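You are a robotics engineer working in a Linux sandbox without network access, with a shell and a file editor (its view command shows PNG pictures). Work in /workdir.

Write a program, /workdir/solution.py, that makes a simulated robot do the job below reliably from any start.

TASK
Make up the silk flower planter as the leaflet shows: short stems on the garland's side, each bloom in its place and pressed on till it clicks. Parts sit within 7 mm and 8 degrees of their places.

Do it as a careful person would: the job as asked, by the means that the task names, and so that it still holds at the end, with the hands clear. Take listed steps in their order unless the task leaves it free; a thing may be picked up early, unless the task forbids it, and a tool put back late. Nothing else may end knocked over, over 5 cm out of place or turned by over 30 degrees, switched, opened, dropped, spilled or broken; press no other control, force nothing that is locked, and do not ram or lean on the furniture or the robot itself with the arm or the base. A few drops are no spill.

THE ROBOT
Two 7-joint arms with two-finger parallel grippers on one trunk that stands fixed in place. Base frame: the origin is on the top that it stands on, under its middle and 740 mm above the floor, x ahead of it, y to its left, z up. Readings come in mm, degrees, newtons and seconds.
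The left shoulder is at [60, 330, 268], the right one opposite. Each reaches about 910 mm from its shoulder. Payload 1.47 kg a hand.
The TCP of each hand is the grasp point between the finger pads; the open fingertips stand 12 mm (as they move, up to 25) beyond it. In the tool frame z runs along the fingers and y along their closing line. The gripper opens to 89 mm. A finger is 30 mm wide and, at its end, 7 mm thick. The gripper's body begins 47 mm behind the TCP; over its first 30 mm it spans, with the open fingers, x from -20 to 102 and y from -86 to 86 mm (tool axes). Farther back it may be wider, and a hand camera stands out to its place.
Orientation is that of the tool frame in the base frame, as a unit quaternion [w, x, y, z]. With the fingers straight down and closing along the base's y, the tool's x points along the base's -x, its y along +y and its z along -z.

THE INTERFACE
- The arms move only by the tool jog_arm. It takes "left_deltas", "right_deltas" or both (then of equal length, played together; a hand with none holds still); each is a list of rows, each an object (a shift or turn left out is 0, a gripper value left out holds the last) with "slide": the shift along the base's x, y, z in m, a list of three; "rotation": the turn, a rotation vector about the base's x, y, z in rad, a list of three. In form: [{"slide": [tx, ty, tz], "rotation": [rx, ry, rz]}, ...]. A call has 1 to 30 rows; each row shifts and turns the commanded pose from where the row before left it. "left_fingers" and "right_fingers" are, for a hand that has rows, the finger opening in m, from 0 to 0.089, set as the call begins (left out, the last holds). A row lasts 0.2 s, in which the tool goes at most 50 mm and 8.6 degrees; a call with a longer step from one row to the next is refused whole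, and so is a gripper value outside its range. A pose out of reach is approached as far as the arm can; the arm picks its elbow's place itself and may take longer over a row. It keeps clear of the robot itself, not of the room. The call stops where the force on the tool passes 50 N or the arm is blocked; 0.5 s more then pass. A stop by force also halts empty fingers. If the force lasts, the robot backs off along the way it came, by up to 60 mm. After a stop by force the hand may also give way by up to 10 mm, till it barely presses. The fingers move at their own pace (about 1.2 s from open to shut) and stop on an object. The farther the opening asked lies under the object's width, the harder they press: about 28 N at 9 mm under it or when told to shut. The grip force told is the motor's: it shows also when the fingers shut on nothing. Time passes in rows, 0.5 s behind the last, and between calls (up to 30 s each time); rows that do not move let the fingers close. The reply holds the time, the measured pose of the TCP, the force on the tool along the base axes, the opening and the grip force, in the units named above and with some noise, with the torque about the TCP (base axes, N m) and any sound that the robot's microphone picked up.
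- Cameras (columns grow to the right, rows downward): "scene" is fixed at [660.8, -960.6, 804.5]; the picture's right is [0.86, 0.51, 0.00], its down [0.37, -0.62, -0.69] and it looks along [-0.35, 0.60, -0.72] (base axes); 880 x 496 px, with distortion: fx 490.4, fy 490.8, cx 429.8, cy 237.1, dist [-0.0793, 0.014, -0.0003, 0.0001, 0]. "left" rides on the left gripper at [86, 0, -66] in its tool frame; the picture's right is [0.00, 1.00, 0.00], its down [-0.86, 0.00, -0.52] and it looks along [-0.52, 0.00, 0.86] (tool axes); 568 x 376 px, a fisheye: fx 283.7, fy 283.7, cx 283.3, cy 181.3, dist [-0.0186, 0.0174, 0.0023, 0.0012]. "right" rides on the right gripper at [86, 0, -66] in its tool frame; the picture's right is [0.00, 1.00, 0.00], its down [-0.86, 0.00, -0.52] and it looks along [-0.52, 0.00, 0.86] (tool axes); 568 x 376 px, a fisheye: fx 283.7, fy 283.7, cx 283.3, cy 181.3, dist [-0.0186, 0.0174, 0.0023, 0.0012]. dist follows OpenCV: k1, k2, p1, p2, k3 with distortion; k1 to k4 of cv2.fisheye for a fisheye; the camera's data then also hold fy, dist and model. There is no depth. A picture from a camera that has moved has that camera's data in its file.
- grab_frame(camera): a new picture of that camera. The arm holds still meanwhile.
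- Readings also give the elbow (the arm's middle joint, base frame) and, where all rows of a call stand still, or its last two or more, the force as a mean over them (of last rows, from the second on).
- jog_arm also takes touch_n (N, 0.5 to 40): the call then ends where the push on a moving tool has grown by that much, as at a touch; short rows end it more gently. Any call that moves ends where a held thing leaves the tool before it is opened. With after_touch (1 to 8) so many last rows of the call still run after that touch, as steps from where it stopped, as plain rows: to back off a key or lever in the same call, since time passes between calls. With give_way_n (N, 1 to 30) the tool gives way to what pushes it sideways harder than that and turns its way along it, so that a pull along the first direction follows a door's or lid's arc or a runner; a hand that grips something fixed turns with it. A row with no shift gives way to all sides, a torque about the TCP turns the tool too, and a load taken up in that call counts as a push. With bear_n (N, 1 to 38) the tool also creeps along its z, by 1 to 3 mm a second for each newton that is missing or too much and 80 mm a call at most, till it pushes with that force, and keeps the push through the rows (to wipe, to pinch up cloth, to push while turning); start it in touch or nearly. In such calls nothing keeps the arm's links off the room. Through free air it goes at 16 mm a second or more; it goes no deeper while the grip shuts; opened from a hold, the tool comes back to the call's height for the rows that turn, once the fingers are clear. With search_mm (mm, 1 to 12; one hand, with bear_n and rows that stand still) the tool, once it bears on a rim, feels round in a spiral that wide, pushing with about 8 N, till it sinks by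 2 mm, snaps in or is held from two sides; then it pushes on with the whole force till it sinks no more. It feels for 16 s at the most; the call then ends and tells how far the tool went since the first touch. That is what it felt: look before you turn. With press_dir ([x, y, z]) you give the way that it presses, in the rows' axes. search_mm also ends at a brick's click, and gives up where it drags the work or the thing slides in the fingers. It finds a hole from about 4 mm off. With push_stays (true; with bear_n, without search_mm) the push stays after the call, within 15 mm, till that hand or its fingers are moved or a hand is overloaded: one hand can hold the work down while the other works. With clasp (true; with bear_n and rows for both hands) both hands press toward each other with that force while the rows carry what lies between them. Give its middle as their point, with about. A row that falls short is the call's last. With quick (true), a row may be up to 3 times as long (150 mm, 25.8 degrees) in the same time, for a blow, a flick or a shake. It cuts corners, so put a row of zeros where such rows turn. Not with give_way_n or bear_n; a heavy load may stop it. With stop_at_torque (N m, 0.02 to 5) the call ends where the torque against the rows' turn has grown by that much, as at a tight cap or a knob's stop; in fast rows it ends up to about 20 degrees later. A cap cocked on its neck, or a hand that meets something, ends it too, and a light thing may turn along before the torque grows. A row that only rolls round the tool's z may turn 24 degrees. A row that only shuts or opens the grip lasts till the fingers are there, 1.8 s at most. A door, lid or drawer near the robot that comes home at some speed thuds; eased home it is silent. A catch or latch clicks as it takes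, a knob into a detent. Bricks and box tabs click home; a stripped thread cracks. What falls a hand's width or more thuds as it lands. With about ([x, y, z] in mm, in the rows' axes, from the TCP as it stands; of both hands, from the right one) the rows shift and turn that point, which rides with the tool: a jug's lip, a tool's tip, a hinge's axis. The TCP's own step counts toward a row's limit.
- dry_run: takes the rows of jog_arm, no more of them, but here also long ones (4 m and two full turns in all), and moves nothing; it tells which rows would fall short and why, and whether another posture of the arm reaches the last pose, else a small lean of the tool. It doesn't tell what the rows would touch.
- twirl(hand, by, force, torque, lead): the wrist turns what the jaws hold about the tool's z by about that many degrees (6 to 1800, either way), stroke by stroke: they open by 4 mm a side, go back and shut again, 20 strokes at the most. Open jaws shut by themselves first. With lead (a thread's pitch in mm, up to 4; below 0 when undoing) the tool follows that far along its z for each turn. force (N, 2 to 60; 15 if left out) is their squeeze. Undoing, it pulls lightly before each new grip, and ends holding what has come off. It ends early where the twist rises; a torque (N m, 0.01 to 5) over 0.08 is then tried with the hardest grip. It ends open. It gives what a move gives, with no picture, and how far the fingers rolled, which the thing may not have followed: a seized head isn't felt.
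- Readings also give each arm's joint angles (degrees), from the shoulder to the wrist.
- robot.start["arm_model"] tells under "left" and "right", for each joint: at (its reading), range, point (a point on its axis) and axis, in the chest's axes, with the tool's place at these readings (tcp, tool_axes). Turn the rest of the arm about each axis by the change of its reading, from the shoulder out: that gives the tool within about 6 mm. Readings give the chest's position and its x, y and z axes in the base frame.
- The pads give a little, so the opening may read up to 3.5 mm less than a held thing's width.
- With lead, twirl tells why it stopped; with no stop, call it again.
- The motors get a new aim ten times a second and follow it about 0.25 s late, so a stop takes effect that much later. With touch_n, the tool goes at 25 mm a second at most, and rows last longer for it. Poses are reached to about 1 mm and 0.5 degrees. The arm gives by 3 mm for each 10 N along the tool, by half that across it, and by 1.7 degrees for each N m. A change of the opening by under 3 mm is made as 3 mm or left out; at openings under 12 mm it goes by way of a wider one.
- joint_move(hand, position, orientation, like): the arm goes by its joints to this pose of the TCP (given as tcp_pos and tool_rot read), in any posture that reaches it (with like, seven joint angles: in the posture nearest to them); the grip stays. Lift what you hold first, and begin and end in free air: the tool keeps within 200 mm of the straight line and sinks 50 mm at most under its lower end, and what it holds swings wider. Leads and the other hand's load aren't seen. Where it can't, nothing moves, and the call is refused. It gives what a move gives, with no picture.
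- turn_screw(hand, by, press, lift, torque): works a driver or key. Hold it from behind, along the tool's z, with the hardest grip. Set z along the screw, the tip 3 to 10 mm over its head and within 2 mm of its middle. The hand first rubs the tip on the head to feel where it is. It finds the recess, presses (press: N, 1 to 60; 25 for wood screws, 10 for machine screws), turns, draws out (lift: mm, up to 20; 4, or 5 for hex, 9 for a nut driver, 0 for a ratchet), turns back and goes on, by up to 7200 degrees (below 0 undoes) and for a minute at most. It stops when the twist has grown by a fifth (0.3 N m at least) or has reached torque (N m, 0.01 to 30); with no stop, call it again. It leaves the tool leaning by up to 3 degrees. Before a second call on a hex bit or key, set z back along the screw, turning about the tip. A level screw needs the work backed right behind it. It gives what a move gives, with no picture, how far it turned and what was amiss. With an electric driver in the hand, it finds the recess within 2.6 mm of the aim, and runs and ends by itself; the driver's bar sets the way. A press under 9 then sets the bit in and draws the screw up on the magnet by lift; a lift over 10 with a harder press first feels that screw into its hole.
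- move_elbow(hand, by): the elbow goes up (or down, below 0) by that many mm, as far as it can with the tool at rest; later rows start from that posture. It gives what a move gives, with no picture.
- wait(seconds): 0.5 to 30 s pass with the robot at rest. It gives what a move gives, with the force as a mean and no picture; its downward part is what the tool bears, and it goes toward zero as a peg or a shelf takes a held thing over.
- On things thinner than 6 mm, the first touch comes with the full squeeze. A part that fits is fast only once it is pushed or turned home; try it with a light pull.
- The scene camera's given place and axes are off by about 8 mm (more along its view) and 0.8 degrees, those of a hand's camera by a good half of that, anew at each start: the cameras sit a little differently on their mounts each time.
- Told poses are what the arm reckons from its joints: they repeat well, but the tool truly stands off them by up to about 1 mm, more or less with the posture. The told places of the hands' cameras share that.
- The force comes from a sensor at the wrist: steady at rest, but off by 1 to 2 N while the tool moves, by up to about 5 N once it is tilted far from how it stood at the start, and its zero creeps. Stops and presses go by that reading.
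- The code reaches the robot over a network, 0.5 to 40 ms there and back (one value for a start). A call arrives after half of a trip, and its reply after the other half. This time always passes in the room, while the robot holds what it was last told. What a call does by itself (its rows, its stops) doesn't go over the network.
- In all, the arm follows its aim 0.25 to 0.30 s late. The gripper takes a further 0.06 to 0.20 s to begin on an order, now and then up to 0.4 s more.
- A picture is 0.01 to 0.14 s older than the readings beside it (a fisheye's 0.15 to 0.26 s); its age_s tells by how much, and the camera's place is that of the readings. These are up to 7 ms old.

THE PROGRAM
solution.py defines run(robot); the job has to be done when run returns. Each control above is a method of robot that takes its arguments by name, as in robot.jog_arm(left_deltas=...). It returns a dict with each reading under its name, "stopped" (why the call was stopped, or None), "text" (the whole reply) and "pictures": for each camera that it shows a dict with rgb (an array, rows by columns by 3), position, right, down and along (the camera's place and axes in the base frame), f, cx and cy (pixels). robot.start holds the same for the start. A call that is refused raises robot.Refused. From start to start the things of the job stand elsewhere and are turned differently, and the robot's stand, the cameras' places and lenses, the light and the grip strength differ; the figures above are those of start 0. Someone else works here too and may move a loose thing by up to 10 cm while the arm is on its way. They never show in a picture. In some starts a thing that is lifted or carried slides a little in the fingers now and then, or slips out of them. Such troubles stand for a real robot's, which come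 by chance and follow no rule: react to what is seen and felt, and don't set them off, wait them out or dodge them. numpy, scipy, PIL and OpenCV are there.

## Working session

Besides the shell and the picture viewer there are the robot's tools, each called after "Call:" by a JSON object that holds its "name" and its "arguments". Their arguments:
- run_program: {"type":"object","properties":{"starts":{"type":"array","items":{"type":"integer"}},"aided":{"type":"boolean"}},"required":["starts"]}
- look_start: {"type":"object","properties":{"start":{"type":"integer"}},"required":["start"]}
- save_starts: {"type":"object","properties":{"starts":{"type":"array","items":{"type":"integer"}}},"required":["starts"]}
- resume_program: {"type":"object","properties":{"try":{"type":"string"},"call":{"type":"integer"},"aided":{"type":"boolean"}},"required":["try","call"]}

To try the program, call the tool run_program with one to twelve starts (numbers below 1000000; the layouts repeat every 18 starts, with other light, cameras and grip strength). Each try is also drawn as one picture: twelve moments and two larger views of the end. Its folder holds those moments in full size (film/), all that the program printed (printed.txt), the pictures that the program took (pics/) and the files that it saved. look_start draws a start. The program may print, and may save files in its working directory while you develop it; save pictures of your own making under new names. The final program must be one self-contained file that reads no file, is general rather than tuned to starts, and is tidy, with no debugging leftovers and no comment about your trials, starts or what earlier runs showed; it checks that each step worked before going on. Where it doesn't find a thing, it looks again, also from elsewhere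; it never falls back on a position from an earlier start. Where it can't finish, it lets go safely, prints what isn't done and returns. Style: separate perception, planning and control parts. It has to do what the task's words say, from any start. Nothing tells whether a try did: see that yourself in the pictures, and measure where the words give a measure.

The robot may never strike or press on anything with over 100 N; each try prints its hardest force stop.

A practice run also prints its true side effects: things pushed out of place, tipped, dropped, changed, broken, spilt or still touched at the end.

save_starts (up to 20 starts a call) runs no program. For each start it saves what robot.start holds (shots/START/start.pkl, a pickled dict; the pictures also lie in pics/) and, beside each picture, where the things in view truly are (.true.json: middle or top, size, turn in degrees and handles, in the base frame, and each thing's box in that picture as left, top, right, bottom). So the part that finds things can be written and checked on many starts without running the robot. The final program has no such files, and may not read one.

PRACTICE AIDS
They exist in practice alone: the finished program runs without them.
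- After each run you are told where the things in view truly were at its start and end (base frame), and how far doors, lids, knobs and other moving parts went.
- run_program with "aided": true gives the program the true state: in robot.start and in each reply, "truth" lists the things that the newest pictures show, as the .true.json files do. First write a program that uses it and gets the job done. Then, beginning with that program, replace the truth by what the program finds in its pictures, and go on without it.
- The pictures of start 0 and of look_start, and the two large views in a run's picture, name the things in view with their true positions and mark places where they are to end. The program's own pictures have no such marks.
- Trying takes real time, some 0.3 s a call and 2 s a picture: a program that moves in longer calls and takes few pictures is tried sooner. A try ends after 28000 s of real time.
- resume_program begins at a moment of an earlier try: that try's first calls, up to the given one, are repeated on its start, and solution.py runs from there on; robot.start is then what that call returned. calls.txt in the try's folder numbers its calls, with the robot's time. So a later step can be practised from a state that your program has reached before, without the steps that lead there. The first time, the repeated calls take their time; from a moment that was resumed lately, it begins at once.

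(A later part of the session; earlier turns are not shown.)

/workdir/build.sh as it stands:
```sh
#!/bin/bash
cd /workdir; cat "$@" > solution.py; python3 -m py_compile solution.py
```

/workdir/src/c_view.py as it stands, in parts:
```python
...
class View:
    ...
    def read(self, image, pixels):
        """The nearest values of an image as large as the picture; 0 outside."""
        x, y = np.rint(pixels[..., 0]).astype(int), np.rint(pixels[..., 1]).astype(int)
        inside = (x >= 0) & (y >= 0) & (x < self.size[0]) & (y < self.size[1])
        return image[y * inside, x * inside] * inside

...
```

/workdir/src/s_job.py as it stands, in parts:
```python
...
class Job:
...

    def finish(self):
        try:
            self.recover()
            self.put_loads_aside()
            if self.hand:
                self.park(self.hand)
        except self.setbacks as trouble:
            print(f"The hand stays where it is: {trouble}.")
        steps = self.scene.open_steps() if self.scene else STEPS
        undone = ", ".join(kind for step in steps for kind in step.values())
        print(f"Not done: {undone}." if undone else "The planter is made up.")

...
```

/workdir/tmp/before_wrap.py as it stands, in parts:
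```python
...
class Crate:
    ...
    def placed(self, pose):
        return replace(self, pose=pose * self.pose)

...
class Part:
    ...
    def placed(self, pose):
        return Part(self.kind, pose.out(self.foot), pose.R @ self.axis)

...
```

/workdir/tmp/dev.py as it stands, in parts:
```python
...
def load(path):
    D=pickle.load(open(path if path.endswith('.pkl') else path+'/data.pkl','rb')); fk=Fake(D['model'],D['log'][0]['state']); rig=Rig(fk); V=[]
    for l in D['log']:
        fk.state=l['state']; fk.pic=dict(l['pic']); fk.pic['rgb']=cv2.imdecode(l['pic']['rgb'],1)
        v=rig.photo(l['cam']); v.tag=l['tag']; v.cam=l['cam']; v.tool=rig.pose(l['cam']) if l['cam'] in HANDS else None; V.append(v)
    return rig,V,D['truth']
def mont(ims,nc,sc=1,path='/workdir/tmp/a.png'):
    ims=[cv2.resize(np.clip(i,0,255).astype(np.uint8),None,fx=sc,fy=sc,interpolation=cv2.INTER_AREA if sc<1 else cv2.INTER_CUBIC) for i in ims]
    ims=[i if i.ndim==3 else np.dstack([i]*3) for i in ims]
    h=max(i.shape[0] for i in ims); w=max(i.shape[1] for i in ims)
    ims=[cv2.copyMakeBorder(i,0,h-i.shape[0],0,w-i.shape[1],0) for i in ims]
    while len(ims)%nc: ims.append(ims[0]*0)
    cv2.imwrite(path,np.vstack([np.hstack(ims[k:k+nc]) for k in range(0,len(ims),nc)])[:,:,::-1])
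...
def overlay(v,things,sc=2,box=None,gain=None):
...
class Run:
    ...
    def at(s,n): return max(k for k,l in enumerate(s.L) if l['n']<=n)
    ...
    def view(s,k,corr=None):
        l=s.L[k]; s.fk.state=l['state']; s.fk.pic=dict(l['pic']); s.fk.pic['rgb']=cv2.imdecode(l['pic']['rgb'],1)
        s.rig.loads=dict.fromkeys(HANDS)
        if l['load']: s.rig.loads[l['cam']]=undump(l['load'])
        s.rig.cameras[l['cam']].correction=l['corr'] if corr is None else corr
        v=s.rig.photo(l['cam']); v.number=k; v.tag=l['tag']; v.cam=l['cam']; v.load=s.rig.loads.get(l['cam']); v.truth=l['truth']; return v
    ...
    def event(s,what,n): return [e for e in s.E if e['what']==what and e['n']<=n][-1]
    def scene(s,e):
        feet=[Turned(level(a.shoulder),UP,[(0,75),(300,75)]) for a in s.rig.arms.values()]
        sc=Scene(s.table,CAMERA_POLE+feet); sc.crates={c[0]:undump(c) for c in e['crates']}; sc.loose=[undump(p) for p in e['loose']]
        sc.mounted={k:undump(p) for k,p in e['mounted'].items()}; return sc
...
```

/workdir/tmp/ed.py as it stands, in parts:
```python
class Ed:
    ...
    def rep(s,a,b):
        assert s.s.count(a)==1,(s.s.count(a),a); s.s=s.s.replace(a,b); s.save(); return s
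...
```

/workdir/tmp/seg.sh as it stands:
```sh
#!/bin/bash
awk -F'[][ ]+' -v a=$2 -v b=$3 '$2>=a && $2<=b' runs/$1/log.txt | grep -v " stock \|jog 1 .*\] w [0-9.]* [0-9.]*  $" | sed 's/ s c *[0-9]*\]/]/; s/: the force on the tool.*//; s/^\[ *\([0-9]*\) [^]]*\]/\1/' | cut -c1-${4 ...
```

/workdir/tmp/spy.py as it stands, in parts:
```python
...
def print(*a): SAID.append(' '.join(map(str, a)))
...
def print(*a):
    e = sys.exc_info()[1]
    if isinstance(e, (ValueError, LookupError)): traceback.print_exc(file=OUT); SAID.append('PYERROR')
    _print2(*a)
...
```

```bash
cd /workdir && cat tmp/spy.py tmp/mkres.py tmp/dev.py tmp/lg.sh tmp/ed.py tmp/meas.py tmp/meas_p.py; cat tmp/m032.txt | head -3; ls runs | tail -15
```

```text
# ---------------------------------------------------------------- dev only
import time, traceback, pickle
np.set_printoptions(suppress=True, precision=1, linewidth=200)
LOG = []; MOVES = []; FEELS = []
def say(*a):
    _print(f"[{SPY.n:3d} {SPY.t:4.0f}s c{time.process_time():3.0f}]", *a, file=OUT)
import io, builtins
OUT = io.StringIO(); _print = builtins.print; SAID = []
def print(*a): SAID.append(' '.join(map(str, a)))
def tpart(t):
    ax = heading(t['yaw']) * np.sin(np.radians(t['tilt'])) + UP * np.cos(np.radians(t['tilt']))
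    kind = t['name'].split()[0]; p = Part(kind, np.zeros(3), ax); c = np.array(t['centre'], float)
    if p.is_stem and t['tilt'] > 45: c = c + 3 * UP
    p.foot = c - ax * p.length / 2
    return p
def vs(thing):
    T = SPY.truth
    if not T: return ''
    if isinstance(thing, Crate):
        ts = [t for t in T if thing.kind in t['name'] and ('leaflet' in t['name']) == (thing.kind == 'leaflet')]
        if not ts: return 'no truth'
        t = ts[0]
        return f"err {thing.middle - t['centre']} yaw {(bearing(thing.pose.R[:, 0]) - t['yaw'] + 90) % 180 - 90:.2f} tilt {angle_between(thing.pose.R[:, 2], UP):.1f}/{t.get('tilt')}"
    ts = [t for t in T if t['name'].endswith('stem' if thing.is_stem else 'bloom')]
    if not ts: return 'no truth'
    c = thing.at(thing.length / 2)
    q = min((tpart(t) for t in ts), key=lambda q: norm(q.at(q.length / 2) - c))
    return f"err mid {c - q.at(q.length / 2)} foot {thing.foot - q.foot} tip {thing.tip - q.tip} lean {thing.lean:.1f}/{q.lean:.0f}"
class Spy:
    def __init__(s, r):
        s.r = r; s.start = r.start; s.Refused = r.Refused; s.truth = r.start.get('truth'); s.n = 0; s.d = r.start; s.t = 0; s.verbose = False; s.pics = 0
    def note(s, k, ok):
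        load = s.job.rig.loads[k['hand']]
        MOVES.append(dict(n=s.n, hand=k['hand'], ok=ok, like=k['like'], q={h: s.d[h + '_joint angles'] for h in HANDS}, load=load and dump(load), width=s.d[k['hand'] + '_grip_width']))
    def __getattr__(s, n):
        def f(**k):
            try: d = getattr(s.r, n)(**k)
            except s.Refused as e:
                say('REFUSED', n, str(e)[:60], np.round(k.get('like', 0)), np.array(s.d[k['hand'] + '_joint angles'])); s.note(k, False); raise
            if n == 'joint_move': s.note(k, True)
            s.d = {**s.d, **d}; s.n += 1; s.t = d.get('time_s', s.t)
            if n == 'grab_frame':
                s.truth = d.get('truth'); s.last = d['pictures'][k['camera']]; s.pics += 1
            if n == 'joint_move':
                dv = np.abs(np.array(d[k['hand'] + '_joint angles']) - k['like']).max()
                if dv > 25: say('dev', round(dv), np.round(k['like']), d[k['hand'] + '_joint angles'])
            heard = [l for l in d.get('text', '').splitlines() if 'heard' in l]
            if n == 'jog_arm' and (s.verbose or d.get('stopped') or heard):
                h = 'left' if 'left_deltas' in k else 'right'
                say('   jog', len(k[h + '_deltas']), np.array(d[h + '_tcp_pos']), 'F', np.array(d[h + '_force']), 'w', d[h + '_grip_width'], d[h + '_grip_force'], (d.get('stopped') or '')[:70], heard or '')
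            elif d.get('stopped') or heard: say('  ', n, d.get('stopped'), heard)
            return d
        return f
def wrap(cls, name, after=None, before=None):
    orig = getattr(cls, name)
    def f(self, *a, **k):
        if before: before(self, *a, **k)
        r = orig(self, *a, **k)
        if after: after(self, r, *a, **k)
        return r
    setattr(cls, name, f)
def _photo(rig, v, cam):
    pic = dict(SPY.last); pic['rgb'] = cv2.imencode('.jpg', np.asarray(pic['rgb']), [1, 97])[1]
    v.number = len(LOG)
    LOG.append(dict(cam=cam, tag=[f.name for f in traceback.extract_stack() if f.name not in ('f', '_photo', 'look_at', 'inspect', 'look_round')][-1], n=SPY.n, pic=pic, truth=SPY.truth, corr=rig.cameras[cam].correction.copy(),
                    load=rig.loads.get(cam) and dump(rig.loads[cam]), state={k: x for k, x in rig.state.items() if k not in ('pictures', 'truth')}))
def dump(t):
    return (t.kind, t.pose.p, t.pose.R, t.seated) if isinstance(t, Crate) else (t.kind, t.foot, t.axis)
wrap(Rig, 'photo', _photo)
EVENTS = []
def event(what, scene, **k):
    EVENTS.append(dict(what=what, n=SPY.n, pics=len(LOG), crates=[dump(c) for c in scene.crates.values()], loose=[dump(p) for p in scene.loose],
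                       mounted={key: dump(p) for key, p in scene.mounted.items()}, **k))
def _stock(sc, r, views):
    event('stock', sc, views=[v.number for v in views])
    say('stock', len(views), 'views; unseen', sc.unseen(), '|', ' '.join(f"{t.kind}{t.middle.round().astype(int).tolist()}".replace(' ', '') for t in sc.things()))
wrap(Scene, 'take_stock', _stock)
for _n in ('calibrate', 'compare'): wrap(Job, _n, lambda j, r, *a, _n=_n: say(_n, j.hand, j.rig.cameras[j.hand].correction.round(2).tolist(), j.hand in j.calibrated))
wrap(Job, 'find_garland', lambda j, r: say('garland', j.scene.garland_known, round(bearing(j.scene.holder.pose.R[:, 0]))))
def plan_text(p):
    return f"{p.hand} {p.thing.kind} {p.thing.middle} -> {p.place.middle} mount {p.mounting} cost {p.hold.cost:.0f}+{p.pick.cost:.0f}+{p.put.cost:.0f} open {p.hold.opening}"
wrap(Planner, 'next_move', lambda s, p, *a: say('PLAN', p and plan_text(p)), lambda s, kind, place: event('plan', s.scene, kind=kind, place=dump(place)))
wrap(Scene, 'restudy', lambda s, r, t, v: say('restudy', r.kind, 'moved', r.middle - t.middle, vs(r)), lambda s, t, v: event('restudy', s, thing=dump(t), views=[x.number for x in v]))
wrap(Scene, 'restudy_holder', lambda s, r, v: say('holder', vs(s.holder)))
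wrap(Scene, 'restudy_stem', lambda s, r, h, v: say('stem', h, vs(s.standing(h, stem_for(h)))), lambda s, h, v: event('restudy_stem', s, hole=h, views=[x.number for x in v]))
wrap(Job, 'check_stem', lambda j, r, h: say('stem stands', h, vs(j.scene.standing(h, stem_for(h))) if (h, stem_for(h)) in j.scene.mounted else 'NOT: LOOSE'), lambda j, h: event('check_stem', j.scene, hole=h))
wrap(Job, 'pick', lambda j, p, *a: say('picked', p and plan_text(p), 'w', j.rig.opening(j.hand)))
def _pre(j, v): j._was = j.rig.loads[j.hand]
def _post(j, r, v):
    now = j.rig.loads[j.hand]
    d = f"dfoot {now.foot - j._was.foot} dang {angle_between(now.axis, j._was.axis):.1f}" if isinstance(now, Part) else f"d {now.pose.p - j._was.pose.p} {now.pose.gap(j._was.pose)[1]:.1f}"
    say('load', d, '|', vs(now.placed(v.tool)))
wrap(Job, 'check_load', _post, _pre)
def _feel(rig, r, hand, goal, touch, creep=0):
    P = rig.pose(hand); FEELS.append((SPY.n, bool(rig.state['stopped']), P.p - goal.p, np.degrees(Rotation.from_matrix(P.R @ goal.R.T).as_rotvec())))
wrap(Rig, 'feel', _feel)
def _on(j, *a, **k): SPY.verbose = True
def _off(j, *a, **k): SPY.verbose = False
wrap(Job, 'probe', None, _on); wrap(Job, 'enter_planter', None, _on); wrap(Job, 'let_go', None, _off); wrap(Job, 'recover', None, _off); wrap(Job, 'grip', _off, _on)
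_init = Trouble.__init__
def _trouble(self, *a):
    _init(self, *a); say('TROUBLE', a[0], [f.name for f in traceback.extract_stack()[-6:-1] if f.name != 'f'])
Trouble.__init__ = _trouble
Job.MOST_TROUBLES = 7
import sys
_print2 = print
def print(*a):
    e = sys.exc_info()[1]
    if isinstance(e, (ValueError, LookupError)): traceback.print_exc(file=OUT); SAID.append('PYERROR')
    _print2(*a)
def run(robot):
    global SPY
    SPY = Spy(robot); job = SPY.job = Job(SPY)
    try: job.run()
    except Exception as e:
        traceback.print_exc(file=OUT); SAID.append('CRASH ' + repr(e))
    say('end; pictures', SPY.pics)
    open('log.txt', 'w').write(OUT.getvalue()); _print(' | '.join(SAID)[-420:])
    t = job.scene.table
    pickle.dump(dict(log=LOG, events=EVENTS, moves=MOVES, feels=FEELS, model=SPY.start['arm_model'], table=(t.frame.p, t.frame.R, t.low, t.high), truth=[]), open('data.pkl', 'wb'))
# usage: mkres.py RUN call  -> writes tmp/res.py which seeds the job's knowledge from the last 'plan' event before the call
exec(open('/workdir/tmp/dev.py').read())
nm,n=sys.argv[1],int(sys.argv[2]); R=Run(nm); e=R.event('plan',n)
L=lambda d:(d[0],np.asarray(d[1]).tolist(),np.asarray(d[2]).tolist(),bool(getattr(undump(d),'seated',False)))
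cor={h:[l['corr'] for l in R.L if l['cam']==h and l['n']<=n][-1].tolist() for h in HANDS if any(l['cam']==h and l['n']<=n for l in R.L)}
t=R.D['table']
open('/workdir/tmp/res.py','w').write(f'''
MODEL={R.D['model']!r}
_job_init=Job.__init__
def _seeded(self, robot):
    robot.start = dict(robot.start, arm_model=MODEL); robot.start.setdefault('chest position', {list(R.L[0]['state']['chest position'])!r})
    _job_init(self, robot); rig=self.rig
    und=lambda d: Crate(d[0],Pose(d[1],d[2]),d[3]) if d[0] in SIZES or d[0]=='leaflet' else Part(d[0],np.array(d[1]),np.array(d[2]))
    feet=[Turned(level(a.shoulder),UP,[(0,75),(300,75)]) for a in rig.arms.values()]
    sc=self.scene=Scene(Table(Pose({t[0].tolist()},{t[1].tolist()}),np.array({t[2].tolist()}),np.array({t[3].tolist()})),CAMERA_POLE+feet)
    sc.crates={{c[0]:und(c) for c in {[L(c) for c in e['crates']]!r}}}; sc.loose=[und(c) for c in {[L(c) for c in e['loose']]!r}]
    sc.mounted={{k:und(p) for k,p in { {k:L(p) for k,p in e['mounted'].items()}!r}.items()}}; sc.garland_known=sc.seated
    for h,c in {cor!r}.items():
        rig.cameras[h].correction=np.array(c)
        if any(c): self.calibrated.add(h); self.refined.add(h)
Job.__init__=_seeded
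Job.MOST_MOVES={int(sys.argv[3]) if len(sys.argv)>3 else 60}
''')
import sys,pickle,glob,time,os
SRC=sorted(glob.glob('/workdir/src/*.py'))
for f in SRC: exec(compile(open(f).read(),f,'exec'))
np.set_printoptions(suppress=True,precision=2,linewidth=200)
class Fake:
    def __init__(s,model,state): s.start=dict(state,arm_model=model)
    def wait(s,seconds): return s.state
    def grab_frame(s,camera): return {'pictures':{camera:s.pic}}
def load(path):
    D=pickle.load(open(path if path.endswith('.pkl') else path+'/data.pkl','rb')); fk=Fake(D['model'],D['log'][0]['state']); rig=Rig(fk); V=[]
    for l in D['log']:
        fk.state=l['state']; fk.pic=dict(l['pic']); fk.pic['rgb']=cv2.imdecode(l['pic']['rgb'],1)
        v=rig.photo(l['cam']); v.tag=l['tag']; v.cam=l['cam']; v.tool=rig.pose(l['cam']) if l['cam'] in HANDS else None; V.append(v)
    return rig,V,D['truth']
def mont(ims,nc,sc=1,path='/workdir/tmp/a.png'):
    ims=[cv2.resize(np.clip(i,0,255).astype(np.uint8),None,fx=sc,fy=sc,interpolation=cv2.INTER_AREA if sc<1 else cv2.INTER_CUBIC) for i in ims]
    ims=[i if i.ndim==3 else np.dstack([i]*3) for i in ims]
    h=max(i.shape[0] for i in ims); w=max(i.shape[1] for i in ims)
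    ims=[cv2.copyMakeBorder(i,0,h-i.shape[0],0,w-i.shape[1],0) for i in ims]
    while len(ims)%nc: ims.append(ims[0]*0)
    cv2.imwrite(path,np.vstack([np.hstack(ims[k:k+nc]) for k in range(0,len(ims),nc)])[:,:,::-1])
def tpart(t):
    ax=heading(t['yaw'])*np.sin(np.radians(t['tilt']))+UP*np.cos(np.radians(t['tilt']))
    kind=t['name'].split()[0]; p=Part(kind,np.zeros(3),ax); c=np.array(t['centre'],float)
    if p.is_stem and t['tilt']>45: c=c+3*UP
    p.foot=c-ax*p.length/2; return p
PAL=np.zeros((256,3)); 
for b,c in ((TABLE,(110,150,200)),(WHITE,(255,255,255)),(WOOD,(220,160,90)),(OLIVE,(130,160,40)),(GREEN,(0,130,30)),(RED,(230,0,0)),(YELLOW,(255,240,0)),(PURPLE,(150,0,220))): PAL[b]=c
RUNS=['014_start0','015_start7','015_start5','015_start9','015_start12','015_start13','015_start14']
def calibrated(r):
    rig,V,T=load('/workdir/runs/'+r); table=find_table(V[0]); S=[v for v in V if v.tag=='survey']
    for v in S: v.renew()
    h=find_crate('holder',S,table,least=0.5); C=[v for v in V if v.tag in('survey','calib')]
    for reach in (18,5):
        for cam in [rig.cameras[k] for k in HANDS if k!=V[1].cam]+[V[1].camera]: h,n=fit_holes(h,[v for v in C if v.camera is cam],[cam],reach)
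        for v in V: v.renew()
    return rig,V,T,table,h

def report(found,T,name):
    left=[t for t in T if t['name'].endswith(name)]; seen=[]
    for t in left:
        if all(norm(np.array(t['centre'])-u['centre'])>3 for u in seen): seen.append(t)
    for p in found:
        c=p.at(p.length/2); t=min(seen,key=lambda t:norm(c-tpart(t).at(tpart(t).length/2))) if seen else None
        if t is None or norm(c-t['centre'])>25: print('    EXTRA',p.kind,c,getattr(p,'dbg','')); continue
        q=tpart(t); seen.remove(t); e=c-q.at(q.length/2); a=angle_between(p.axis,q.axis)
        if p.is_stem and t['tilt'] in ((86,69,91,93) if q.kind=='long' else (83,)): a=abs(p.lean-t['tilt'])
        bad=(p.is_stem and (p.kind!=q.kind or a>4)) or norm(e)>7.5
        print('    BAD' if bad else '    ok ',p.kind,q.kind,'tilt',t['tilt'],e.round(1),round(a,1),getattr(p,'dbg',''))
    for t in seen: print('    MISSED',t['name'],t['centre'],t['tilt'])
def overlay(v,things,sc=2,box=None,gain=None):
    im=v.rgb*(gain or min(2.2,235/np.percentile(v.rgb,98)))
    im=cv2.resize(np.clip(im,0,255).astype(np.uint8),None,fx=sc,fy=sc,interpolation=cv2.INTER_CUBIC)
    for t in things:
        P,N,k=silhouette(v.pose.p,[s.corners() for s,_,_ in t.pieces()],4 if isinstance(t,Crate) else 1.5)
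        for x,y in (v.pixels(P)+0.5)*sc-0.5:
            if 0<=x<im.shape[1]-1 and 0<=y<im.shape[0]-1: im[int(y+.5),int(x+.5)]=(255,0,255)
    if box is not None:
        c=((v.pixels(box[0])+.5)*sc).astype(int); h=box[1]; im=cv2.copyMakeBorder(im,2*h,2*h,2*h,2*h,0); c=np.clip(c,-h,[im.shape[1]-3*h,im.shape[0]-3*h])
        im=im[c[1]+h:c[1]+3*h,c[0]+h:c[0]+3*h]
    return im

def undump(d):
    return Crate(d[0],Pose(d[1],d[2]),bool(d[3] if len(d)>3 else d[0]=='holder' and abs(d[1][2]-8)<4)) if d[0] in SIZES or d[0]=='leaflet' else Part(*d)
class Run:
    def __init__(s,name):
        s.D=D=pickle.load(open(glob.glob('/workdir/runs/'+name+'/data.pkl')[0],'rb')); s.L=D['log']; s.E=D['events']
        s.fk=Fake(D['model'],s.L[0]['state']); s.rig=Rig(s.fk); t=D['table']; s.table=Table(Pose(t[0],t[1]),t[2],t[3]); s.cache={}
        for k,l in enumerate(s.L):
            if len(s.rig.cameras[l['cam']].table_tints)<7: s.view(k)
        s.cache={}
    def at(s,n): return max(k for k,l in enumerate(s.L) if l['n']<=n)
    def corr(s,k,cam):
        return next((l['corr'] for l in s.L[k:] if l['cam']==cam),None)
    def view(s,k,corr=None):
        l=s.L[k]; s.fk.state=l['state']; s.fk.pic=dict(l['pic']); s.fk.pic['rgb']=cv2.imdecode(l['pic']['rgb'],1)
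        s.rig.loads=dict.fromkeys(HANDS)
        if l['load']: s.rig.loads[l['cam']]=undump(l['load'])
        s.rig.cameras[l['cam']].correction=l['corr'] if corr is None else corr
        v=s.rig.photo(l['cam']); v.number=k; v.tag=l['tag']; v.cam=l['cam']; v.load=s.rig.loads.get(l['cam']); v.truth=l['truth']; return v
    def views(s,ks,last=None):
        last=max(ks)+1 if last is None else last
        def c(k):
            x=s.corr(last,s.L[k]['cam']); return [l['corr'] for l in s.L if l['cam']==s.L[k]['cam']][-1] if x is None else x
        return [s.view(k,c(k)) for k in ks]
    def event(s,what,n): return [e for e in s.E if e['what']==what and e['n']<=n][-1]
    def scene(s,e):
        feet=[Turned(level(a.shoulder),UP,[(0,75),(300,75)]) for a in s.rig.arms.values()]
        sc=Scene(s.table,CAMERA_POLE+feet); sc.crates={c[0]:undump(c) for c in e['crates']}; sc.loose=[undump(p) for p in e['loose']]
        sc.mounted={k:undump(p) for k,p in e['mounted'].items()}; return sc
def zoom(v,things,at,h=150,sc=2,gain=None): return overlay(v,things,sc,(at,h),gain)
#!/bin/bash
# compact log: tmp/lg.sh RUN from to width
tmp/seg.sh $1 ${2:-0} ${3:-9999} ${4:-170} | awk '/REFUSED/{n++; next} {if(n) print "   ("n" refused)"; n=0; print}'
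class Ed:
    def __init__(s,name):
        import glob; s.p=glob.glob('/workdir/src/'+name+'*.py')[0] if '/' not in name else '/workdir/'+name; s.s=open(s.p).read()
    def rep(s,a,b):
        assert s.s.count(a)==1,(s.s.count(a),a); s.s=s.s.replace(a,b); s.save(); return s
    def between(s,a,b,new):
        assert s.s.count(a)==1,(s.s.count(a),a); i=s.s.index(a); j=s.s.index(b,i+1) if b else len(s.s); s.s=s.s[:i]+new+s.s[j:]; s.save(); return s
    def save(s): open(s.p,'w').write(s.s)
import numpy as np,sys
H=np.array([(x,-16.0*(-1)**i) for i,x in enumerate(np.linspace(-105,105,6))])
for line in open(sys.argv[1]):
    v=[float(x) for x in line.split()]; s,px,py,pyaw,hx,hy=v[:6]; B=np.array(v[6:]).reshape(-1,3); a=np.radians(pyaw); R=np.array([[np.cos(a),-np.sin(a)],[np.sin(a),np.cos(a)]])
    L=(B[:,:2]-[hx,hy])@R; k=np.argmin(np.linalg.norm(L[:,None]-H,axis=2),1); d=np.linalg.norm(L-H[k],axis=1)
    ok=sorted(k)==list(range(6)) and all((z==160)==(i%2==0) for z,i in zip(B[:,2],k))
    print(int(s),'rows right' if ok else 'WRONG','holder off %.1f'%np.hypot(px-hx,py-hy),'bloom offsets',d[np.argsort(k)].round(1),'colours by list order',[int(i) for i in k])
import numpy as np,sys
H=np.array([(x,-16.0*(-1)**i) for i,x in enumerate(np.linspace(-105,105,6))])
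for line in open(sys.argv[1]):
    v=[float(x) for x in line.split()]; s,px,py,pyaw,hx,hy=v[:6]; B=np.array(v[6:]).reshape(-1,3); a=np.radians(pyaw); R=np.array([[np.cos(a),-np.sin(a)],[np.sin(a),np.cos(a)]])
    L=(B[:,:2]-[px,py])@R; k=np.argmin(np.linalg.norm(L[:,None]-H,axis=2),1); d=np.linalg.norm(L-H[k],axis=1)
    ok=sorted(k)==list(range(6)) and all((z==160)==(i%2==0) for z,i in zip(B[:,2],k))
    print(int(s),'rows right' if ok else 'WRONG','holder off %.1f'%np.hypot(px-hx,py-hy),'bloom offsets',d[np.argsort(k)].round(1),'colours by list order',[int(i) for i in k])
48 344 252 -139 343 251 412 332 160 401 280 215 347 280 160 338 225 215 285 223 160 274 170 215
49 368 -297 -45 369 -297 399 -353 160 334 -242 215 342 -294 160 395 -300 215 282 -234 160 455 -359 215
50 391 -305 135 391 -306 476 -369 160 424 -362 215 417 -307 160 369 -301 215 358 -250 160 308 -238 215
032_start57
032_start58
032_start59
033_start60
033_start61
033_start62
033_start63
033_start64
033_start65
033_start66
033_start67
033_start68
033_start69
033_start70
033_start71
```

```bash
cd /workdir && python3 - <<'E'
exec(open('tmp/ed.py').read())
Ed('s_').rep('''    def finish(self):
        try:
''','''    def finish(self):
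        self.surveyed = bool(self.scene and self.scene.crates)
        try:
''')
E
python3 tmp/mkres.py 033_start67 349 && ./build.sh src/*.py tmp/spy.py tmp/res.py && tmp/lg.sh 033_start67 300 360 200
```

```text
303 load dfoot [ 0.3 -0.3  0. ] dang 0.3 | 
303 holder 
307 load dfoot [ 0.1 -0.   0.1] dang 0.1 | 
309    jog 9 [ 337.5 -314.   114.8] F [-0.9  0.9  0.6] w 7.9 27.3  
310    jog 7 [ 337.7 -314.2  101.5] F [-0.4  0.7  0.1] w 7.9 27.7  
318 stem stands 2 
318 PLAN left short [  84.8 -200.2   16.4] -> [ 283.7 -233.7   86.7] mount True cost 15+37+44 open 26
328 restudy short moved [ 0.8 -1.8  1.1] 
328 picked None w 88.9
328 PLAN right short [  85.6 -202.    17.5] -> [ 283.7 -233.7   86.7] mount True cost 94+47+11 open 26
   (1 refused)
339 restudy short moved [-1.4  1.  -1.2] 
345    jog 9 [  52.7 -172.5   49.8] F [-0.1  0.8  0. ] w 26.0 0.0  
347 TROUBLE the fingers closed to 0 mm on the short stem ['advance', 'pick', 'grip']
355 TROUBLE the right arm finds no free way ['run', 'survey', 'sweep', 'go_to_any', 'travel']
355 TROUBLE the right arm finds no free way ['run', 'survey', 'sweep', 'go_to_any', 'travel']
355 TROUBLE the right arm finds no free way ['run', 'survey', 'sweep', 'go_to_any', 'travel']
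355 TROUBLE the right arm finds no free way ['run', 'survey', 'use', 'park', 'travel']
357 TROUBLE the left arm finds no free way ['run', 'survey', 'use', 'park', 'travel']
```

```bash
cd /workdir && cat src/f_scene.py src/o_look.py
```

```text
@dataclass
class Scene:
    """What is known of the things on the table. Mounted parts are kept by (hole, kind), in the holder's frame.

    A hole is unchecked from when a stem is brought to it till it has been looked at closely."""
    table: Table
    fixtures: list
    crates: dict = field(default_factory=dict)
    loose: list = field(default_factory=list)
    mounted: dict = field(default_factory=dict)
    unchecked: set = field(default_factory=set)
    views: list = field(default_factory=list)
    garland_known: bool = False

    @property
    def holder(self):
        return self.crates["holder"]

    @property
    def seated(self):
        return "holder" in self.crates and self.holder.seated

    def things(self):
        return [*self.crates.values(), *self.loose, *(self.standing(*key) for key in self.mounted)]

    def room(self, without=()):
        """The solids that stand on the table, and the wall."""
        things = [thing for thing in self.things() if thing not in without]
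        return [self.table.wall()] + [solid for thing in things for solid in thing.solids()]

    def walls(self, without=None):
        return [wall for crate in self.crates.values() if crate is not without for wall in crate.walls()]

    def ground(self, point):
        """The height of the top under a point."""
        boxes = [crate.box for kind, crate in self.crates.items() if kind in ("block", "board", "holder")]
        tops = [box.bounds[1][2] for box in boxes if box.distance(np.array([*point[:2], box.pose.p[2]])) < 0]
        return max(tops, default=0.0)

    def standing(self, hole, kind):
        return self.mounted[hole, kind].placed(self.holder.pose)

    def place(self, hole, kind):
        """Where a part belongs."""
        if kind == "holder":
            return Crate(kind, self.crates["planter"].pose.shifted(PLANTER_FLOOR * UP), seated=True)
        if kind in STEM_LENGTH:
            return Part(kind, self.holder.pose.out(HOLES[hole] - HOLE_DEPTH * UP), UP)
        return Part(kind, self.standing(hole, stem_for(hole)).tip - (PIN + 1) * UP, UP)

    def open_steps(self):
        """For each of the leaflet's steps that isn't done, the parts still wanted, by hole."""
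        steps = [{hole: kind for hole, kind in step.items()
                  if not ((hole, kind) in self.mounted or kind == "holder" and self.seated)}
                 for step in STEPS]
        return [step for step in steps if step]

    def wanted(self):
        return Counter(kind for step in self.open_steps() for kind in step.values() if kind != "holder")

    def unseen(self, held=()):
        """The kinds of things that should be on the table, unless they are held, and have not been found."""
        wanted = Counter(["holder", "planter", "leaflet", "block", "board"]) + self.wanted()
        return list((wanted - Counter(thing.kind for thing in [*self.crates.values(), *self.loose, *held])).elements())

    def add(self, thing):
        if isinstance(thing, Crate):
            self.crates[thing.kind] = thing
        else:
            self.loose.append(thing)

    def remove(self, thing):
        if isinstance(thing, Crate):
            del self.crates[thing.kind]
        else:
            self.loose.remove(thing)

    def mount(self, hole, part):
        self.mounted[hole, part.kind] = part.placed(self.holder.pose.inverse())

    def take_stock(self, views):
        """Find everything afresh in pictures of the whole table."""
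        self.views = views
        self._find_crates(views)
        for hole in self.unchecked:
            self.mount(hole, self.place(hole, stem_for(hole)))
        for hole, kind in list(self.mounted):
            part = self.standing(hole, kind)
            if (presence(part, views, self.walls()) < -0.2
                    or hole in self.unchecked and stem_at(part, views, self.walls())[1] < 0.25):
                del self.mounted[hole, kind]
        standing = [solid for key in self.mounted for solid in self.standing(*key).solids()]
        hull = Hull(views, self.table, self.crates.values(), self.fixtures + standing)
        self.loose = []
        for part in find_stems(hull) + [bloom for kind in BLOOMS for bloom in find_blooms(hull, kind)]:
            ground = self.ground(part.middle)
            if not part.is_stem and part.middle[2] - ground < BLOOM_WAIST - 4:
                part, _ = study_bloom(part, views, self.walls(), ground)
            if sum(part.kind == known.kind for known in self.loose) < self.wanted()[part.kind]:
                self.loose.append(part)

    def _find_crates(self, views):
        """A crate that is too much hidden to be found is kept where it was, as long as its colour shows there."""
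        former = self.crates
        if self.garland_known:
            self._follow_planter(views)
        else:
            holder = find_holder(views, self.table, PLANTER_FLOOR if self.seated else 0.0)
            self.crates = {"holder": holder} if holder else {}
        for kind in ("leaflet", "planter", "block", "board"):
            walls = [known.box for known in self.crates.values()]
            if kind == "planter" and self.seated:
                crate = planter_round(self.holder)
            else:
                crate = find_crate(kind, views, self.table, walls)
            if kind in former and (crate is None or norm(crate.middle - former[kind].middle) > 150):
                crate = former[kind] if presence(former[kind], views, walls) > 0 else crate
            if crate:
                self.crates[kind] = fit_rim(crate, views) if kind == "planter" else crate

    def _follow_planter(self, views):
        """Keep the seated holder where it is known to be, unless the views show it elsewhere."""
        holder, count = fit_holes(self.holder, views)
        if count < 8:
            holder = find_crate("holder", views, self.table, floor=PLANTER_FLOOR, least=0.6) or self.holder
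            holder = self.holder.placed(self.holder.motion_to(fit_holes(holder, views, reach=14)[0]))
        distance, angle = holder.pose.gap(self.holder.pose)
        self.crates = {"holder": holder if distance > 6 or angle > 3 else self.holder}

    def confirm(self, views, near, reach=260.0):
        """Make sure that the things near a point are still where they were seen."""
        for thing in self.things():
            if norm(thing.middle - near) < reach and thing.kind != "leaflet":
                if presence(thing, views, self.walls(thing)) < (0 if isinstance(thing, Crate) else -0.3):
                    raise Trouble(f"{name(thing)} is no longer where it was seen")

    def restudy(self, thing, views):
        """Place a loose thing anew by close pictures."""
        walls = self.walls(thing)
        if thing.kind == "holder" and thing.lean < 3:
            seen, count = fit_holes(thing, views, reach=12, doubt=(10, 10, 3, 1, 1, 5))
            sure = count >= 3
        elif thing.kind == "holder":
            seen, share = study_holder(thing, views, walls)
            sure = share > 0.25
        elif thing.is_stem:
            seen, share, _ = best_stem(thing.middle, thing.axis, views, walls, [thing.kind])
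            sure = share > 0.3
        else:
            seen, share = study_bloom(thing, views, walls, self.ground(thing.middle))
            sure = share > 0.3
        if not sure:
            raise Trouble(f"{name(thing)} is not made out from close by")
        self.remove(thing)
        self.add(seen)
        return seen

    def restudy_holder(self, views):
        """Place the seated holder anew by its empty holes."""
        holder, count = fit_holes(self.holder, views, reach=9, doubt=(3, 3, 1, 0.05, 0.05, 1))
        if not count:
            raise Trouble("the holder's holes are not where they were seen")
        self.crates["holder"] = holder

    def restudy_stem(self, hole, views):
        """Place a mounted stem anew; it may lean a little in its hole."""
        stem = self.standing(hole, stem_for(hole))
        blooms = [Box(Pose(part.middle), [-17] * 3, [17] * 3) for part in self.things() if part.kind in BLOOMS]
        pivot = Pose(stem.at(HOLE_DEPTH))
        stem, share = fit(stem, views, self.walls() + blooms, (2, 2, 1.5, 1, 1, 1e-3), pivot, reaches=(6, 3, 2))
        if share < 0.25:
            raise Trouble(f"the stem in hole {hole} is not where it was seen")
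        self.mount(hole, stem)

    def check_hole(self, hole, views):
        """Count the stem in a hole as mounted if close pictures show it at the bottom, and else as loose."""
        place = self.place(hole, stem_for(hole))
        stem, share = stem_at(place, views, self.walls())
        self.unchecked.remove(hole)
        del self.mounted[hole, place.kind]
        if share < 0.35:
            raise Trouble(f"no stem is seen standing in hole {hole}")
        if abs(stem.tip[2] - place.tip[2]) < 5:
            self.mount(hole, stem)
        else:
            self.add(stem)

    def turn_to_garland(self, views):
        """Set the holder's -y on the garland's side, if the views tell which that is."""
        planter = Crate("planter", self.holder.placed(self.holder.motion_to(self.crates["planter"])).pose)
        front, back = garland_shares(planter, views, self.walls(self.crates["planter"]))
        self.garland_known = max(np.nan_to_num([front, back])) > 0.05
        if np.nan_to_num(back) > np.nan_to_num(front):
            self.crates["holder"] = replace(self.holder, pose=self.holder.frames()[1])


def stem_for(hole):
    return "long" if hole % 2 else "short"


def name(thing):
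    return f"the {thing.kind}" + (" stem" if thing.kind in STEM_LENGTH else " bloom" if thing.kind in BLOOMS else "")


HAND_EYE = Pose((86, 0, -66), axes_from((-0.517, 0, 0.856), (0, 1, 0)))


def looking(target, distance, slant, yaw, aim=(0.0, 0.0)):
    """The tool pose whose camera looks at the target toward this yaw, slanted from straight down.

    The target then shows so many degrees to the right of the picture's middle, and so many away from the fingers."""
    along = heading(yaw) * np.sin(np.radians(slant)) - UP * np.cos(np.radians(slant))
    sight = Pose(target - distance * along, axes_from(along, heading(yaw + 90)))
    return sight * Pose(R=turn((1, 0, 0), aim[1]) @ turn((0, 1, 0), aim[0])).inverse() * HAND_EYE.inverse()


def viewpoints(target, distance, slant, yaw, side, taken, room, line):
    """Tool poses for a close picture from one side (-1, 0 or 1) of a yaw, and what each costs.

    They keep away from lines of sight through bulky things in the room, and from the views already taken:
    round the line, if the target runs along one."""
    poses, costs, across = [], [], np.eye(3) - np.outer(line, line)
    swings = (0, -15, 15, -35, 35, -60, 60, -100, 100, 180)
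    for swing, steeper, farther in itertools.product(swings, (0, 14, -12, 30), (0, 45, 100)):
        pose = looking(target, distance + farther, slant - steeper, yaw + 32 * side + swing, (-12 * side, 9))
        eye = (pose * HAND_EYE).p
        apart = min((angle_between(*([eye, view.pose.p] - target) @ across) for view in taken), default=90)
        if slant - steeper >= 0 and apart > 14:
            poses.append(pose)
            costs.append(0.7 * abs(swing) + abs(steeper) + 0.35 * farther + 4 * max(28 - apart, 0))
    ways = unit([(pose * HAND_EYE).p - target for pose in poses])
    sights = target + ways[:, None] * np.arange(38, distance, 12)[:, None]
    bulky = [solid for solid in room
             if not isinstance(solid, Turned) or solid.outline[:, 1].max() > 10 and not isinstance(solid, Foliage)]
    return poses, costs + 7 * np.clip(12 - clearance(bulky, sights, 0.0).min(1), 0, 12)


def best_posture(space, here, poses, costs):
    """The easiest free posture for one of the poses, as (index, joints); None if there is none."""
    gaps = space.tool_gap(np.array([pose.p for pose in poses]), np.array([pose.R for pose in poses]))
    free = [k for k in np.argsort(costs, kind="stable") if gaps[k] > TRAVEL_GAP]
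    for first in range(0, len(free), 24):
        batch = np.array(free[first:first + 24])
        index, q, slack = postures(space, [poses[k] for k in batch], max(8, 96 // len(batch)), here)
        if len(q):
            best = np.argmin(costs[batch[index]] + strain(q) + 0.3 * effort(q, here) - np.minimum(slack, 15))
            return batch[index[best]], q[best]
    return None


def parking(space, here, work):
    """A posture close by in which the arm is drawn back from the work, a solid."""
    roll = np.clip(here[6], -150, 150)
    q = RANDOM.uniform([here[0] - 130, -50, 0, 50, 0, 25, roll], [here[0] + 130, 10, 0, 130, 0, 100, roll], (400, 7))
    q = q[space.slack(q, TRAVEL_GAP) > 15]
    R, t = space.arm.links(q)
    p, tool_R = space.arm.tool_poses(R, t)
    centres = np.concatenate([space.arm.link_centres(R, t), carried(space.tool_spheres[::12], tool_R, p)], 1)
    intrusion = np.maximum(150 - work.distance(centres), 0).mean(1)
    ranked = q[np.argsort(intrusion + 0.15 * effort(q, here) + 0.3 * strain(q))]
    if not len(ranked):
        raise Trouble(f"the {space.arm.hand} arm finds no place to wait")
    direct = (goal for goal in ranked[:60] if space.slack(np.linspace(here, goal, 40)[8:], TRAVEL_GAP).min() > 0)
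    return next(direct, ranked[0])


def spots_to_survey(view, table, shoulders):
    """The spots within the arms' reach at which the fixed camera does not show bare table."""
    spots = table.points(35.0).reshape(-1, 3)
    reach = cdist(spots, level(shoulders)).min(1)
    spots = spots[(reach < 800) & (reach > 70) & (spots[:, 0] > -40) & (table.wall().distance(spots) > 70)]
    bare = cv2.erode((view.classes == TABLE).astype(np.uint8), np.ones((21, 21)))
    return spots[view.read(bare, view.pixels(spots)) == 0]


class Coverage:
    """Which spots have been seen steeply from how many places, and where a camera would add most."""

    def __init__(self, spots, height):
        self.spots, self.eyes, self.counts, self.wanted = spots, [], np.zeros(len(spots)), 4
        eyes = np.unique(np.round(level(spots) / 130), axis=0) * 130 + height * UP
        self.poses = [looking(eye, 0, 18, yaw) for eye in eyes for yaw in range(0, 360, 45)]

    def _seen(self, view, eye):
        return view.read(~view.hidden, view.pixels(self.spots, eye)) & (angle_between(eye.p - self.spots, UP) < 50)

    def add(self, view):
        self.counts += self._seen(view, view.pose)
        self.eyes.append(view.pose.p)

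    def viewpoints(self, sample):
        """The tool poses for pictures worth taking, and their costs; the sample is any picture of that hand."""
        lack = np.maximum(self.wanted - self.counts, 0)
        eyes = [pose * HAND_EYE for pose in self.poses]
        gains = np.array([(cdist([eye.p], self.eyes).min() > 120) * lack[self._seen(sample, eye)].sum()
                          for eye in eyes])
        useful = np.flatnonzero(gains > 18)
        return [self.poses[k] for k in useful], -200 * gains[useful] / max(gains.max(), 1)
```

Call:
{"name": "resume_program", "arguments": {"try": "033_start67", "call": 349, "aided": true}}

```text
start 67: the program ran to its end; ended at 1190 s after 420 calls; force stops 0; side effects: none; picture: runs/034_start67/film.png
truly, at the start (base frame, mm): garland planter middle [368.0, -297.0, 26.0], turned -45.0 degrees; stem holder middle [434.0, -226.0, 31.0], turned -43.0 degrees; short stem middle [255.0, 36.0, 9.0], turned -36.0 degrees; long stem middle [144.0, -135.0, 39.0], turned -135.0 degrees; short stem middle [245.0, -299.0, 12.0], turned -28.0 degrees; long stem middle [336.0, 0.0, 8.0], turned 56.0 degrees; short stem middle [84.0, -201.0, 12.0], turned 130.0 degrees; long stem middle [159.0, -268.0, 8.0], turned -167.0 degrees; silk bloom middle [496.0, -508.0, 20.0], turned 4.0 degrees; silk bloom middle [670.0, -426.0, 20.0], turned 147.0 degrees; silk bloom middle [501.0, -406.0, 30.0], turned 135.0 degrees; silk bloom middle [343.0, -416.0, 20.0], turned -40.0 degrees; silk bloom middle [558.0, -602.0, 20.0], turned 152.0 degrees; silk bloom middle [581.0, -315.0, 20.0], turned 36.0 degrees; bloom board middle [569.0, -470.0, 12.0], turned -45.0 degrees; stem block middle [202.0, -103.0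, 18.0], turned -45.0 degrees
truly, at the end (base frame, mm): garland planter middle [368.0, -297.0, 26.0], turned -45.0 degrees; stem holder middle [368.0, -297.0, 39.0], turned -45.0 degrees; short stem middle [339.0, -290.0, 87.0], turned 128.0 degrees; long stem middle [340.0, -238.0, 114.0], turned 35.0 degrees; short stem middle [402.0, -349.0, 87.0], turned 76.0 degrees; long stem middle [390.0, -301.0, 115.0], turned -162.0 degrees; short stem middle [280.0, -237.0, 87.0], turned -117.0 degrees; long stem middle [453.0, -365.0, 115.0], turned -117.0 degrees; silk bloom middle [400.0, -355.0, 160.0], turned -11.0 degrees; silk bloom middle [339.0, -239.0, 215.0], turned 89.0 degrees; silk bloom middle [342.0, -294.0, 160.0], turned 77.0 degrees; silk bloom middle [394.0, -300.0, 215.0], turned 31.0 degrees; silk bloom middle [282.0, -232.0, 160.0], turned 7.0 degrees; silk bloom middle [458.0, -362.0, 215.0], turned -73.0 degrees
Trouble: the red bloom is no longer where it was seen. | The planter is made up.
```

```bash
cd /workdir && tmp/lg.sh 034_start67 0 80 200; echo; tmp/lg.sh 033_start63 385 450 200
```

```text
44 PLAN right short [  77.7 -205.8   11.2] -> [ 283.7 -233.7   86.7] mount True cost 94+57+10 open 26
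52 restudy short moved [-0.  -0.5 -0.7] err mid [-2.3 -2.3 -1.5] foot [81.3 -5.5 -1.5] tip [-85.9   0.9  -1.4] lean 82.9/83
59    jog 9 [  39.4 -179.8   37.5] F [-0.6  0.5 -0.4] w 25.5 0.0  
62 picked right short [  77.7 -206.3   10.5] -> [ 283.7 -233.7   86.7] mount True cost 94+53+10 open 26 w 5.9
71 load dfoot [0.6 0.2 0.7] dang 0.2 | err mid [-0.6  3.8  1.9] foot [-15.   -4.2   1.7] tip [13.8 11.7  2.1] lean 39.7/40
71 holder err [ 0.6  0.6 -0.5] yaw -0.21 tilt 0.0/0
75 load dfoot [-0.   0.2 -0.2] dang 0.2 | err mid [ 2.7  3.2 -1.6] foot [ 2.3  3.4 -1.6] tip [ 3.2  3.  -1.6] lean 0.5/0
77    jog 9 [ 281.2 -209.2  173.1] F [-0.6  0.8 -0.5] w 5.9 26.9  
78    jog 8 [ 281.3 -209.5  136.1] F [-0.4  0.6 -0.9] w 5.9 27.1  

386    jog 9 [ 259.8 -471.4  121.7] F [ 0.4  0.3 -0.3] w 7.9 27.4 stopped in row 7 (right hand)
389    jog 9 [ 258.2 -467.8  120.9] F [ 0.2  0.3 -0.2] w 7.9 28.0 stopped in row 7 (right hand)
392    jog 9 [ 261.  -474.1  121.6] F [ 0.2  0.5 -0.2] w 7.9 27.6 stopped in row 7 (right hand)
395    jog 9 [ 256.7 -470.7  121.6] F [ 0.3  0.1 -0.4] w 7.9 28.3 stopped in row 7 (right hand)
398    jog 9 [ 263.4 -471.3  121.5] F [ 0.4  0.5 -0.4] w 7.9 27.5 stopped in row 7 (right hand)
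401    jog 9 [ 257.4 -474.   121.3] F [0.2 0.2 0.1] w 7.9 27.8 stopped in row 8 (right hand)
404    jog 9 [ 261.7 -467.9  121.2] F [ 0.5  0.  -0.2] w 7.9 27.3 stopped in row 7 (right hand)
407    jog 9 [ 255.1 -466.7  121.4] F [ 0.3  0.3 -0.2] w 7.9 27.8 stopped in row 7 (right hand)
410    jog 8 [ 264.3 -474.8  121.3] F [ 0.3  0.2 -0.3] w 7.9 28.0 stopped in row 7 (right hand)
413    jog 9 [ 260.2 -464.4  120.9] F [ 0.2  0.3 -0.4] w 7.9 28.3 stopped in row 8 (right hand)
416    jog 9 [ 259.8 -477.1  121.4] F [ 0.2  0.3 -0.1] w 7.9 27.5 stopped in row 7 (right hand)
419    jog 9 [ 253.9 -472.9  121. ] F [ 0.2  0.4 -0.7] w 7.9 27.6 stopped in row 7 (right hand)
422    jog 9 [ 264.9 -468.7  121. ] F [ 0.3  0.2 -0.5] w 7.9 28.0 stopped in row 7 (right hand)
425    jog 9 [ 256.6 -464.7  115.5] F [ 0.3  0.2 -1.2] w 7.9 27.9  
426    jog 7 [ 256.9 -465.   112.7] F [ 0.5  0.  -0.7] w 7.9 28.0 stopped in row 3 (right hand)
426 TROUBLE the short stem sticks 11 mm above its place ['run', 'run', 'advance', 'plant_stem', 'sink']
433    joint_move stopped (right hand): the held thing left the tool; the commanded pose is now the measured one ['heard: thud']
433 TROUBLE the right arm was stopped on its way: stopped (right hand): the held thing left the tool; the commanded pose is now the measured one ['go_to_any', 'travel', '<genexpr>', '_swing', '_joint_
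```

View /workdir/runs/034_start67/film.png

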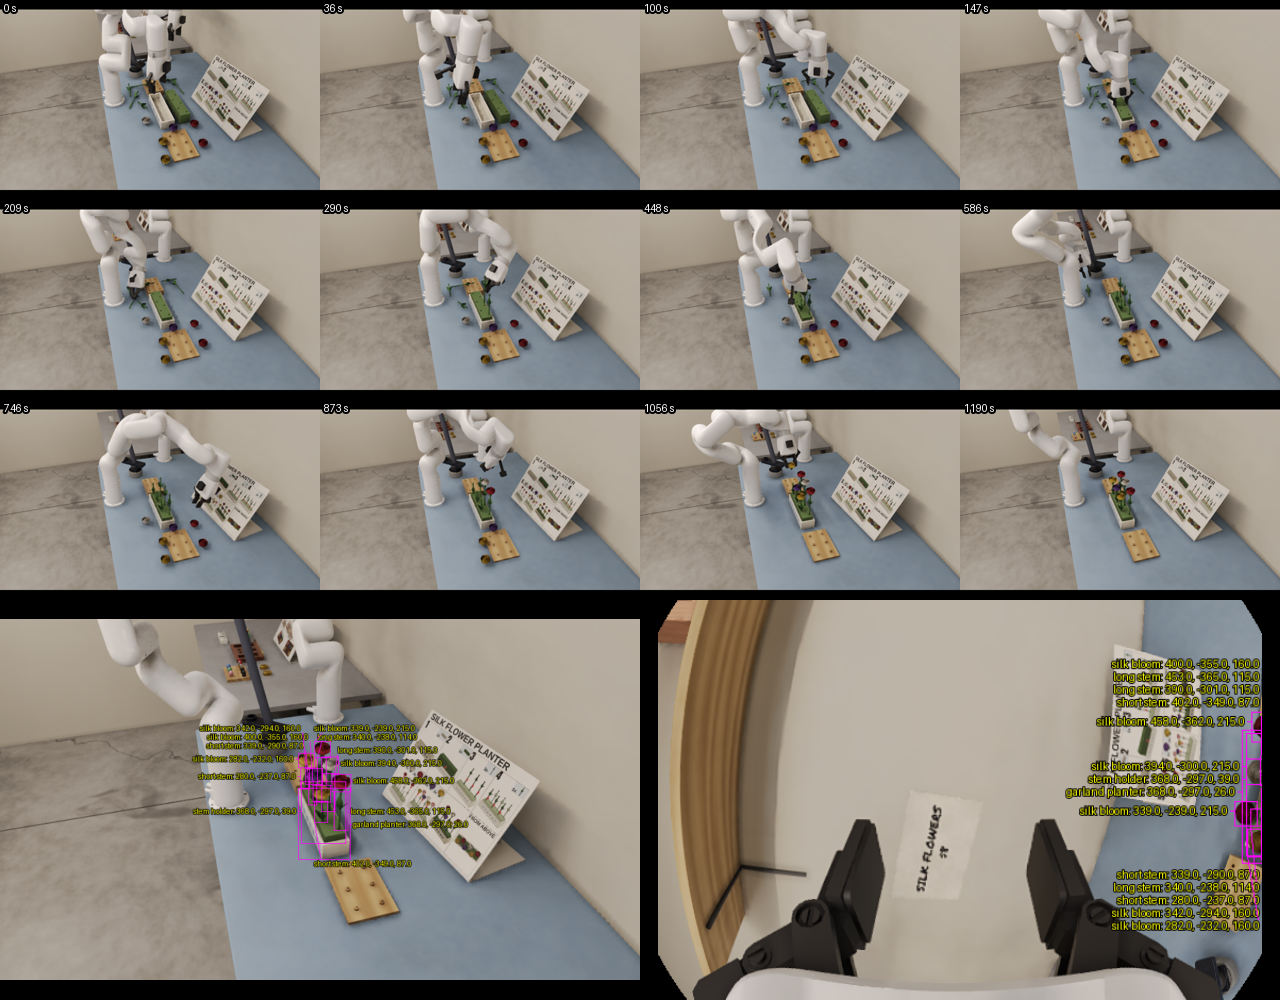

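```bash
cd /workdir && tmp/lg.sh 033_start63 345 386 200; cat > tmp/t11.py <<'E'
exec(open('/workdir/tmp/dev.py').read())
R=Run('033_start63'); k=R.at(385); e=R.event('plan',385); sc=R.scene(e)
ims=[]
for j in (k-2,k-1,k):
    v=R.view(j); print(j,R.L[j]['n'],v.tag,v.load and (v.load.foot,v.load.axis))
    th=[v.load.placed(v.tool)] if v.load else []
    ims.append(overlay(v,th+[sc.holder],2))
mont(ims,2,0.8)
E
python3 tmp/t11.py
```

```text
345 picked left short [ 141.4 -206.9   16.7] -> [249.5  96.   16.3] mount False cost 13+14+8 open 26 w 7.9
350 load dfoot [ 0.1 -0.1  0.6] dang 0.9 | 
353 PLAN right short [249.5  96.   16.3] -> [ 250.1 -449.5   87. ] mount True cost 0+18+39 open 26
362 restudy short moved [-4.5  9.5 -5.1] 
367    jog 9 [257.4 107.   31.9] F [ 0.   0.1 -1.1] w 25.9 0.1  
370 picked right short [245.  105.5  11.2] -> [ 250.1 -449.5   87. ] mount True cost 13+11+35 open 26 w 7.9
379 load dfoot [ 1.3 -0.4  0.4] dang 1.0 | 
379 holder 
384 load dfoot [ 0.2 -0.6 -0.7] dang 1.0 | 
386    jog 9 [ 259.8 -471.4  121.7] F [ 0.4  0.3 -0.3] w 7.9 27.4 stopped in row 7 (right hand)
76 375 plant_stem (array([21.05,  0.66, 53.19]), array([-0.71,  0.  , -0.71]))
77 379 plant_stem (array([21.05,  0.66, 53.19]), array([-0.71,  0.  , -0.71]))
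78 384 bring (array([22.34,  0.3 , 53.55]), array([-0.72, -0.  , -0.7 ]))
```

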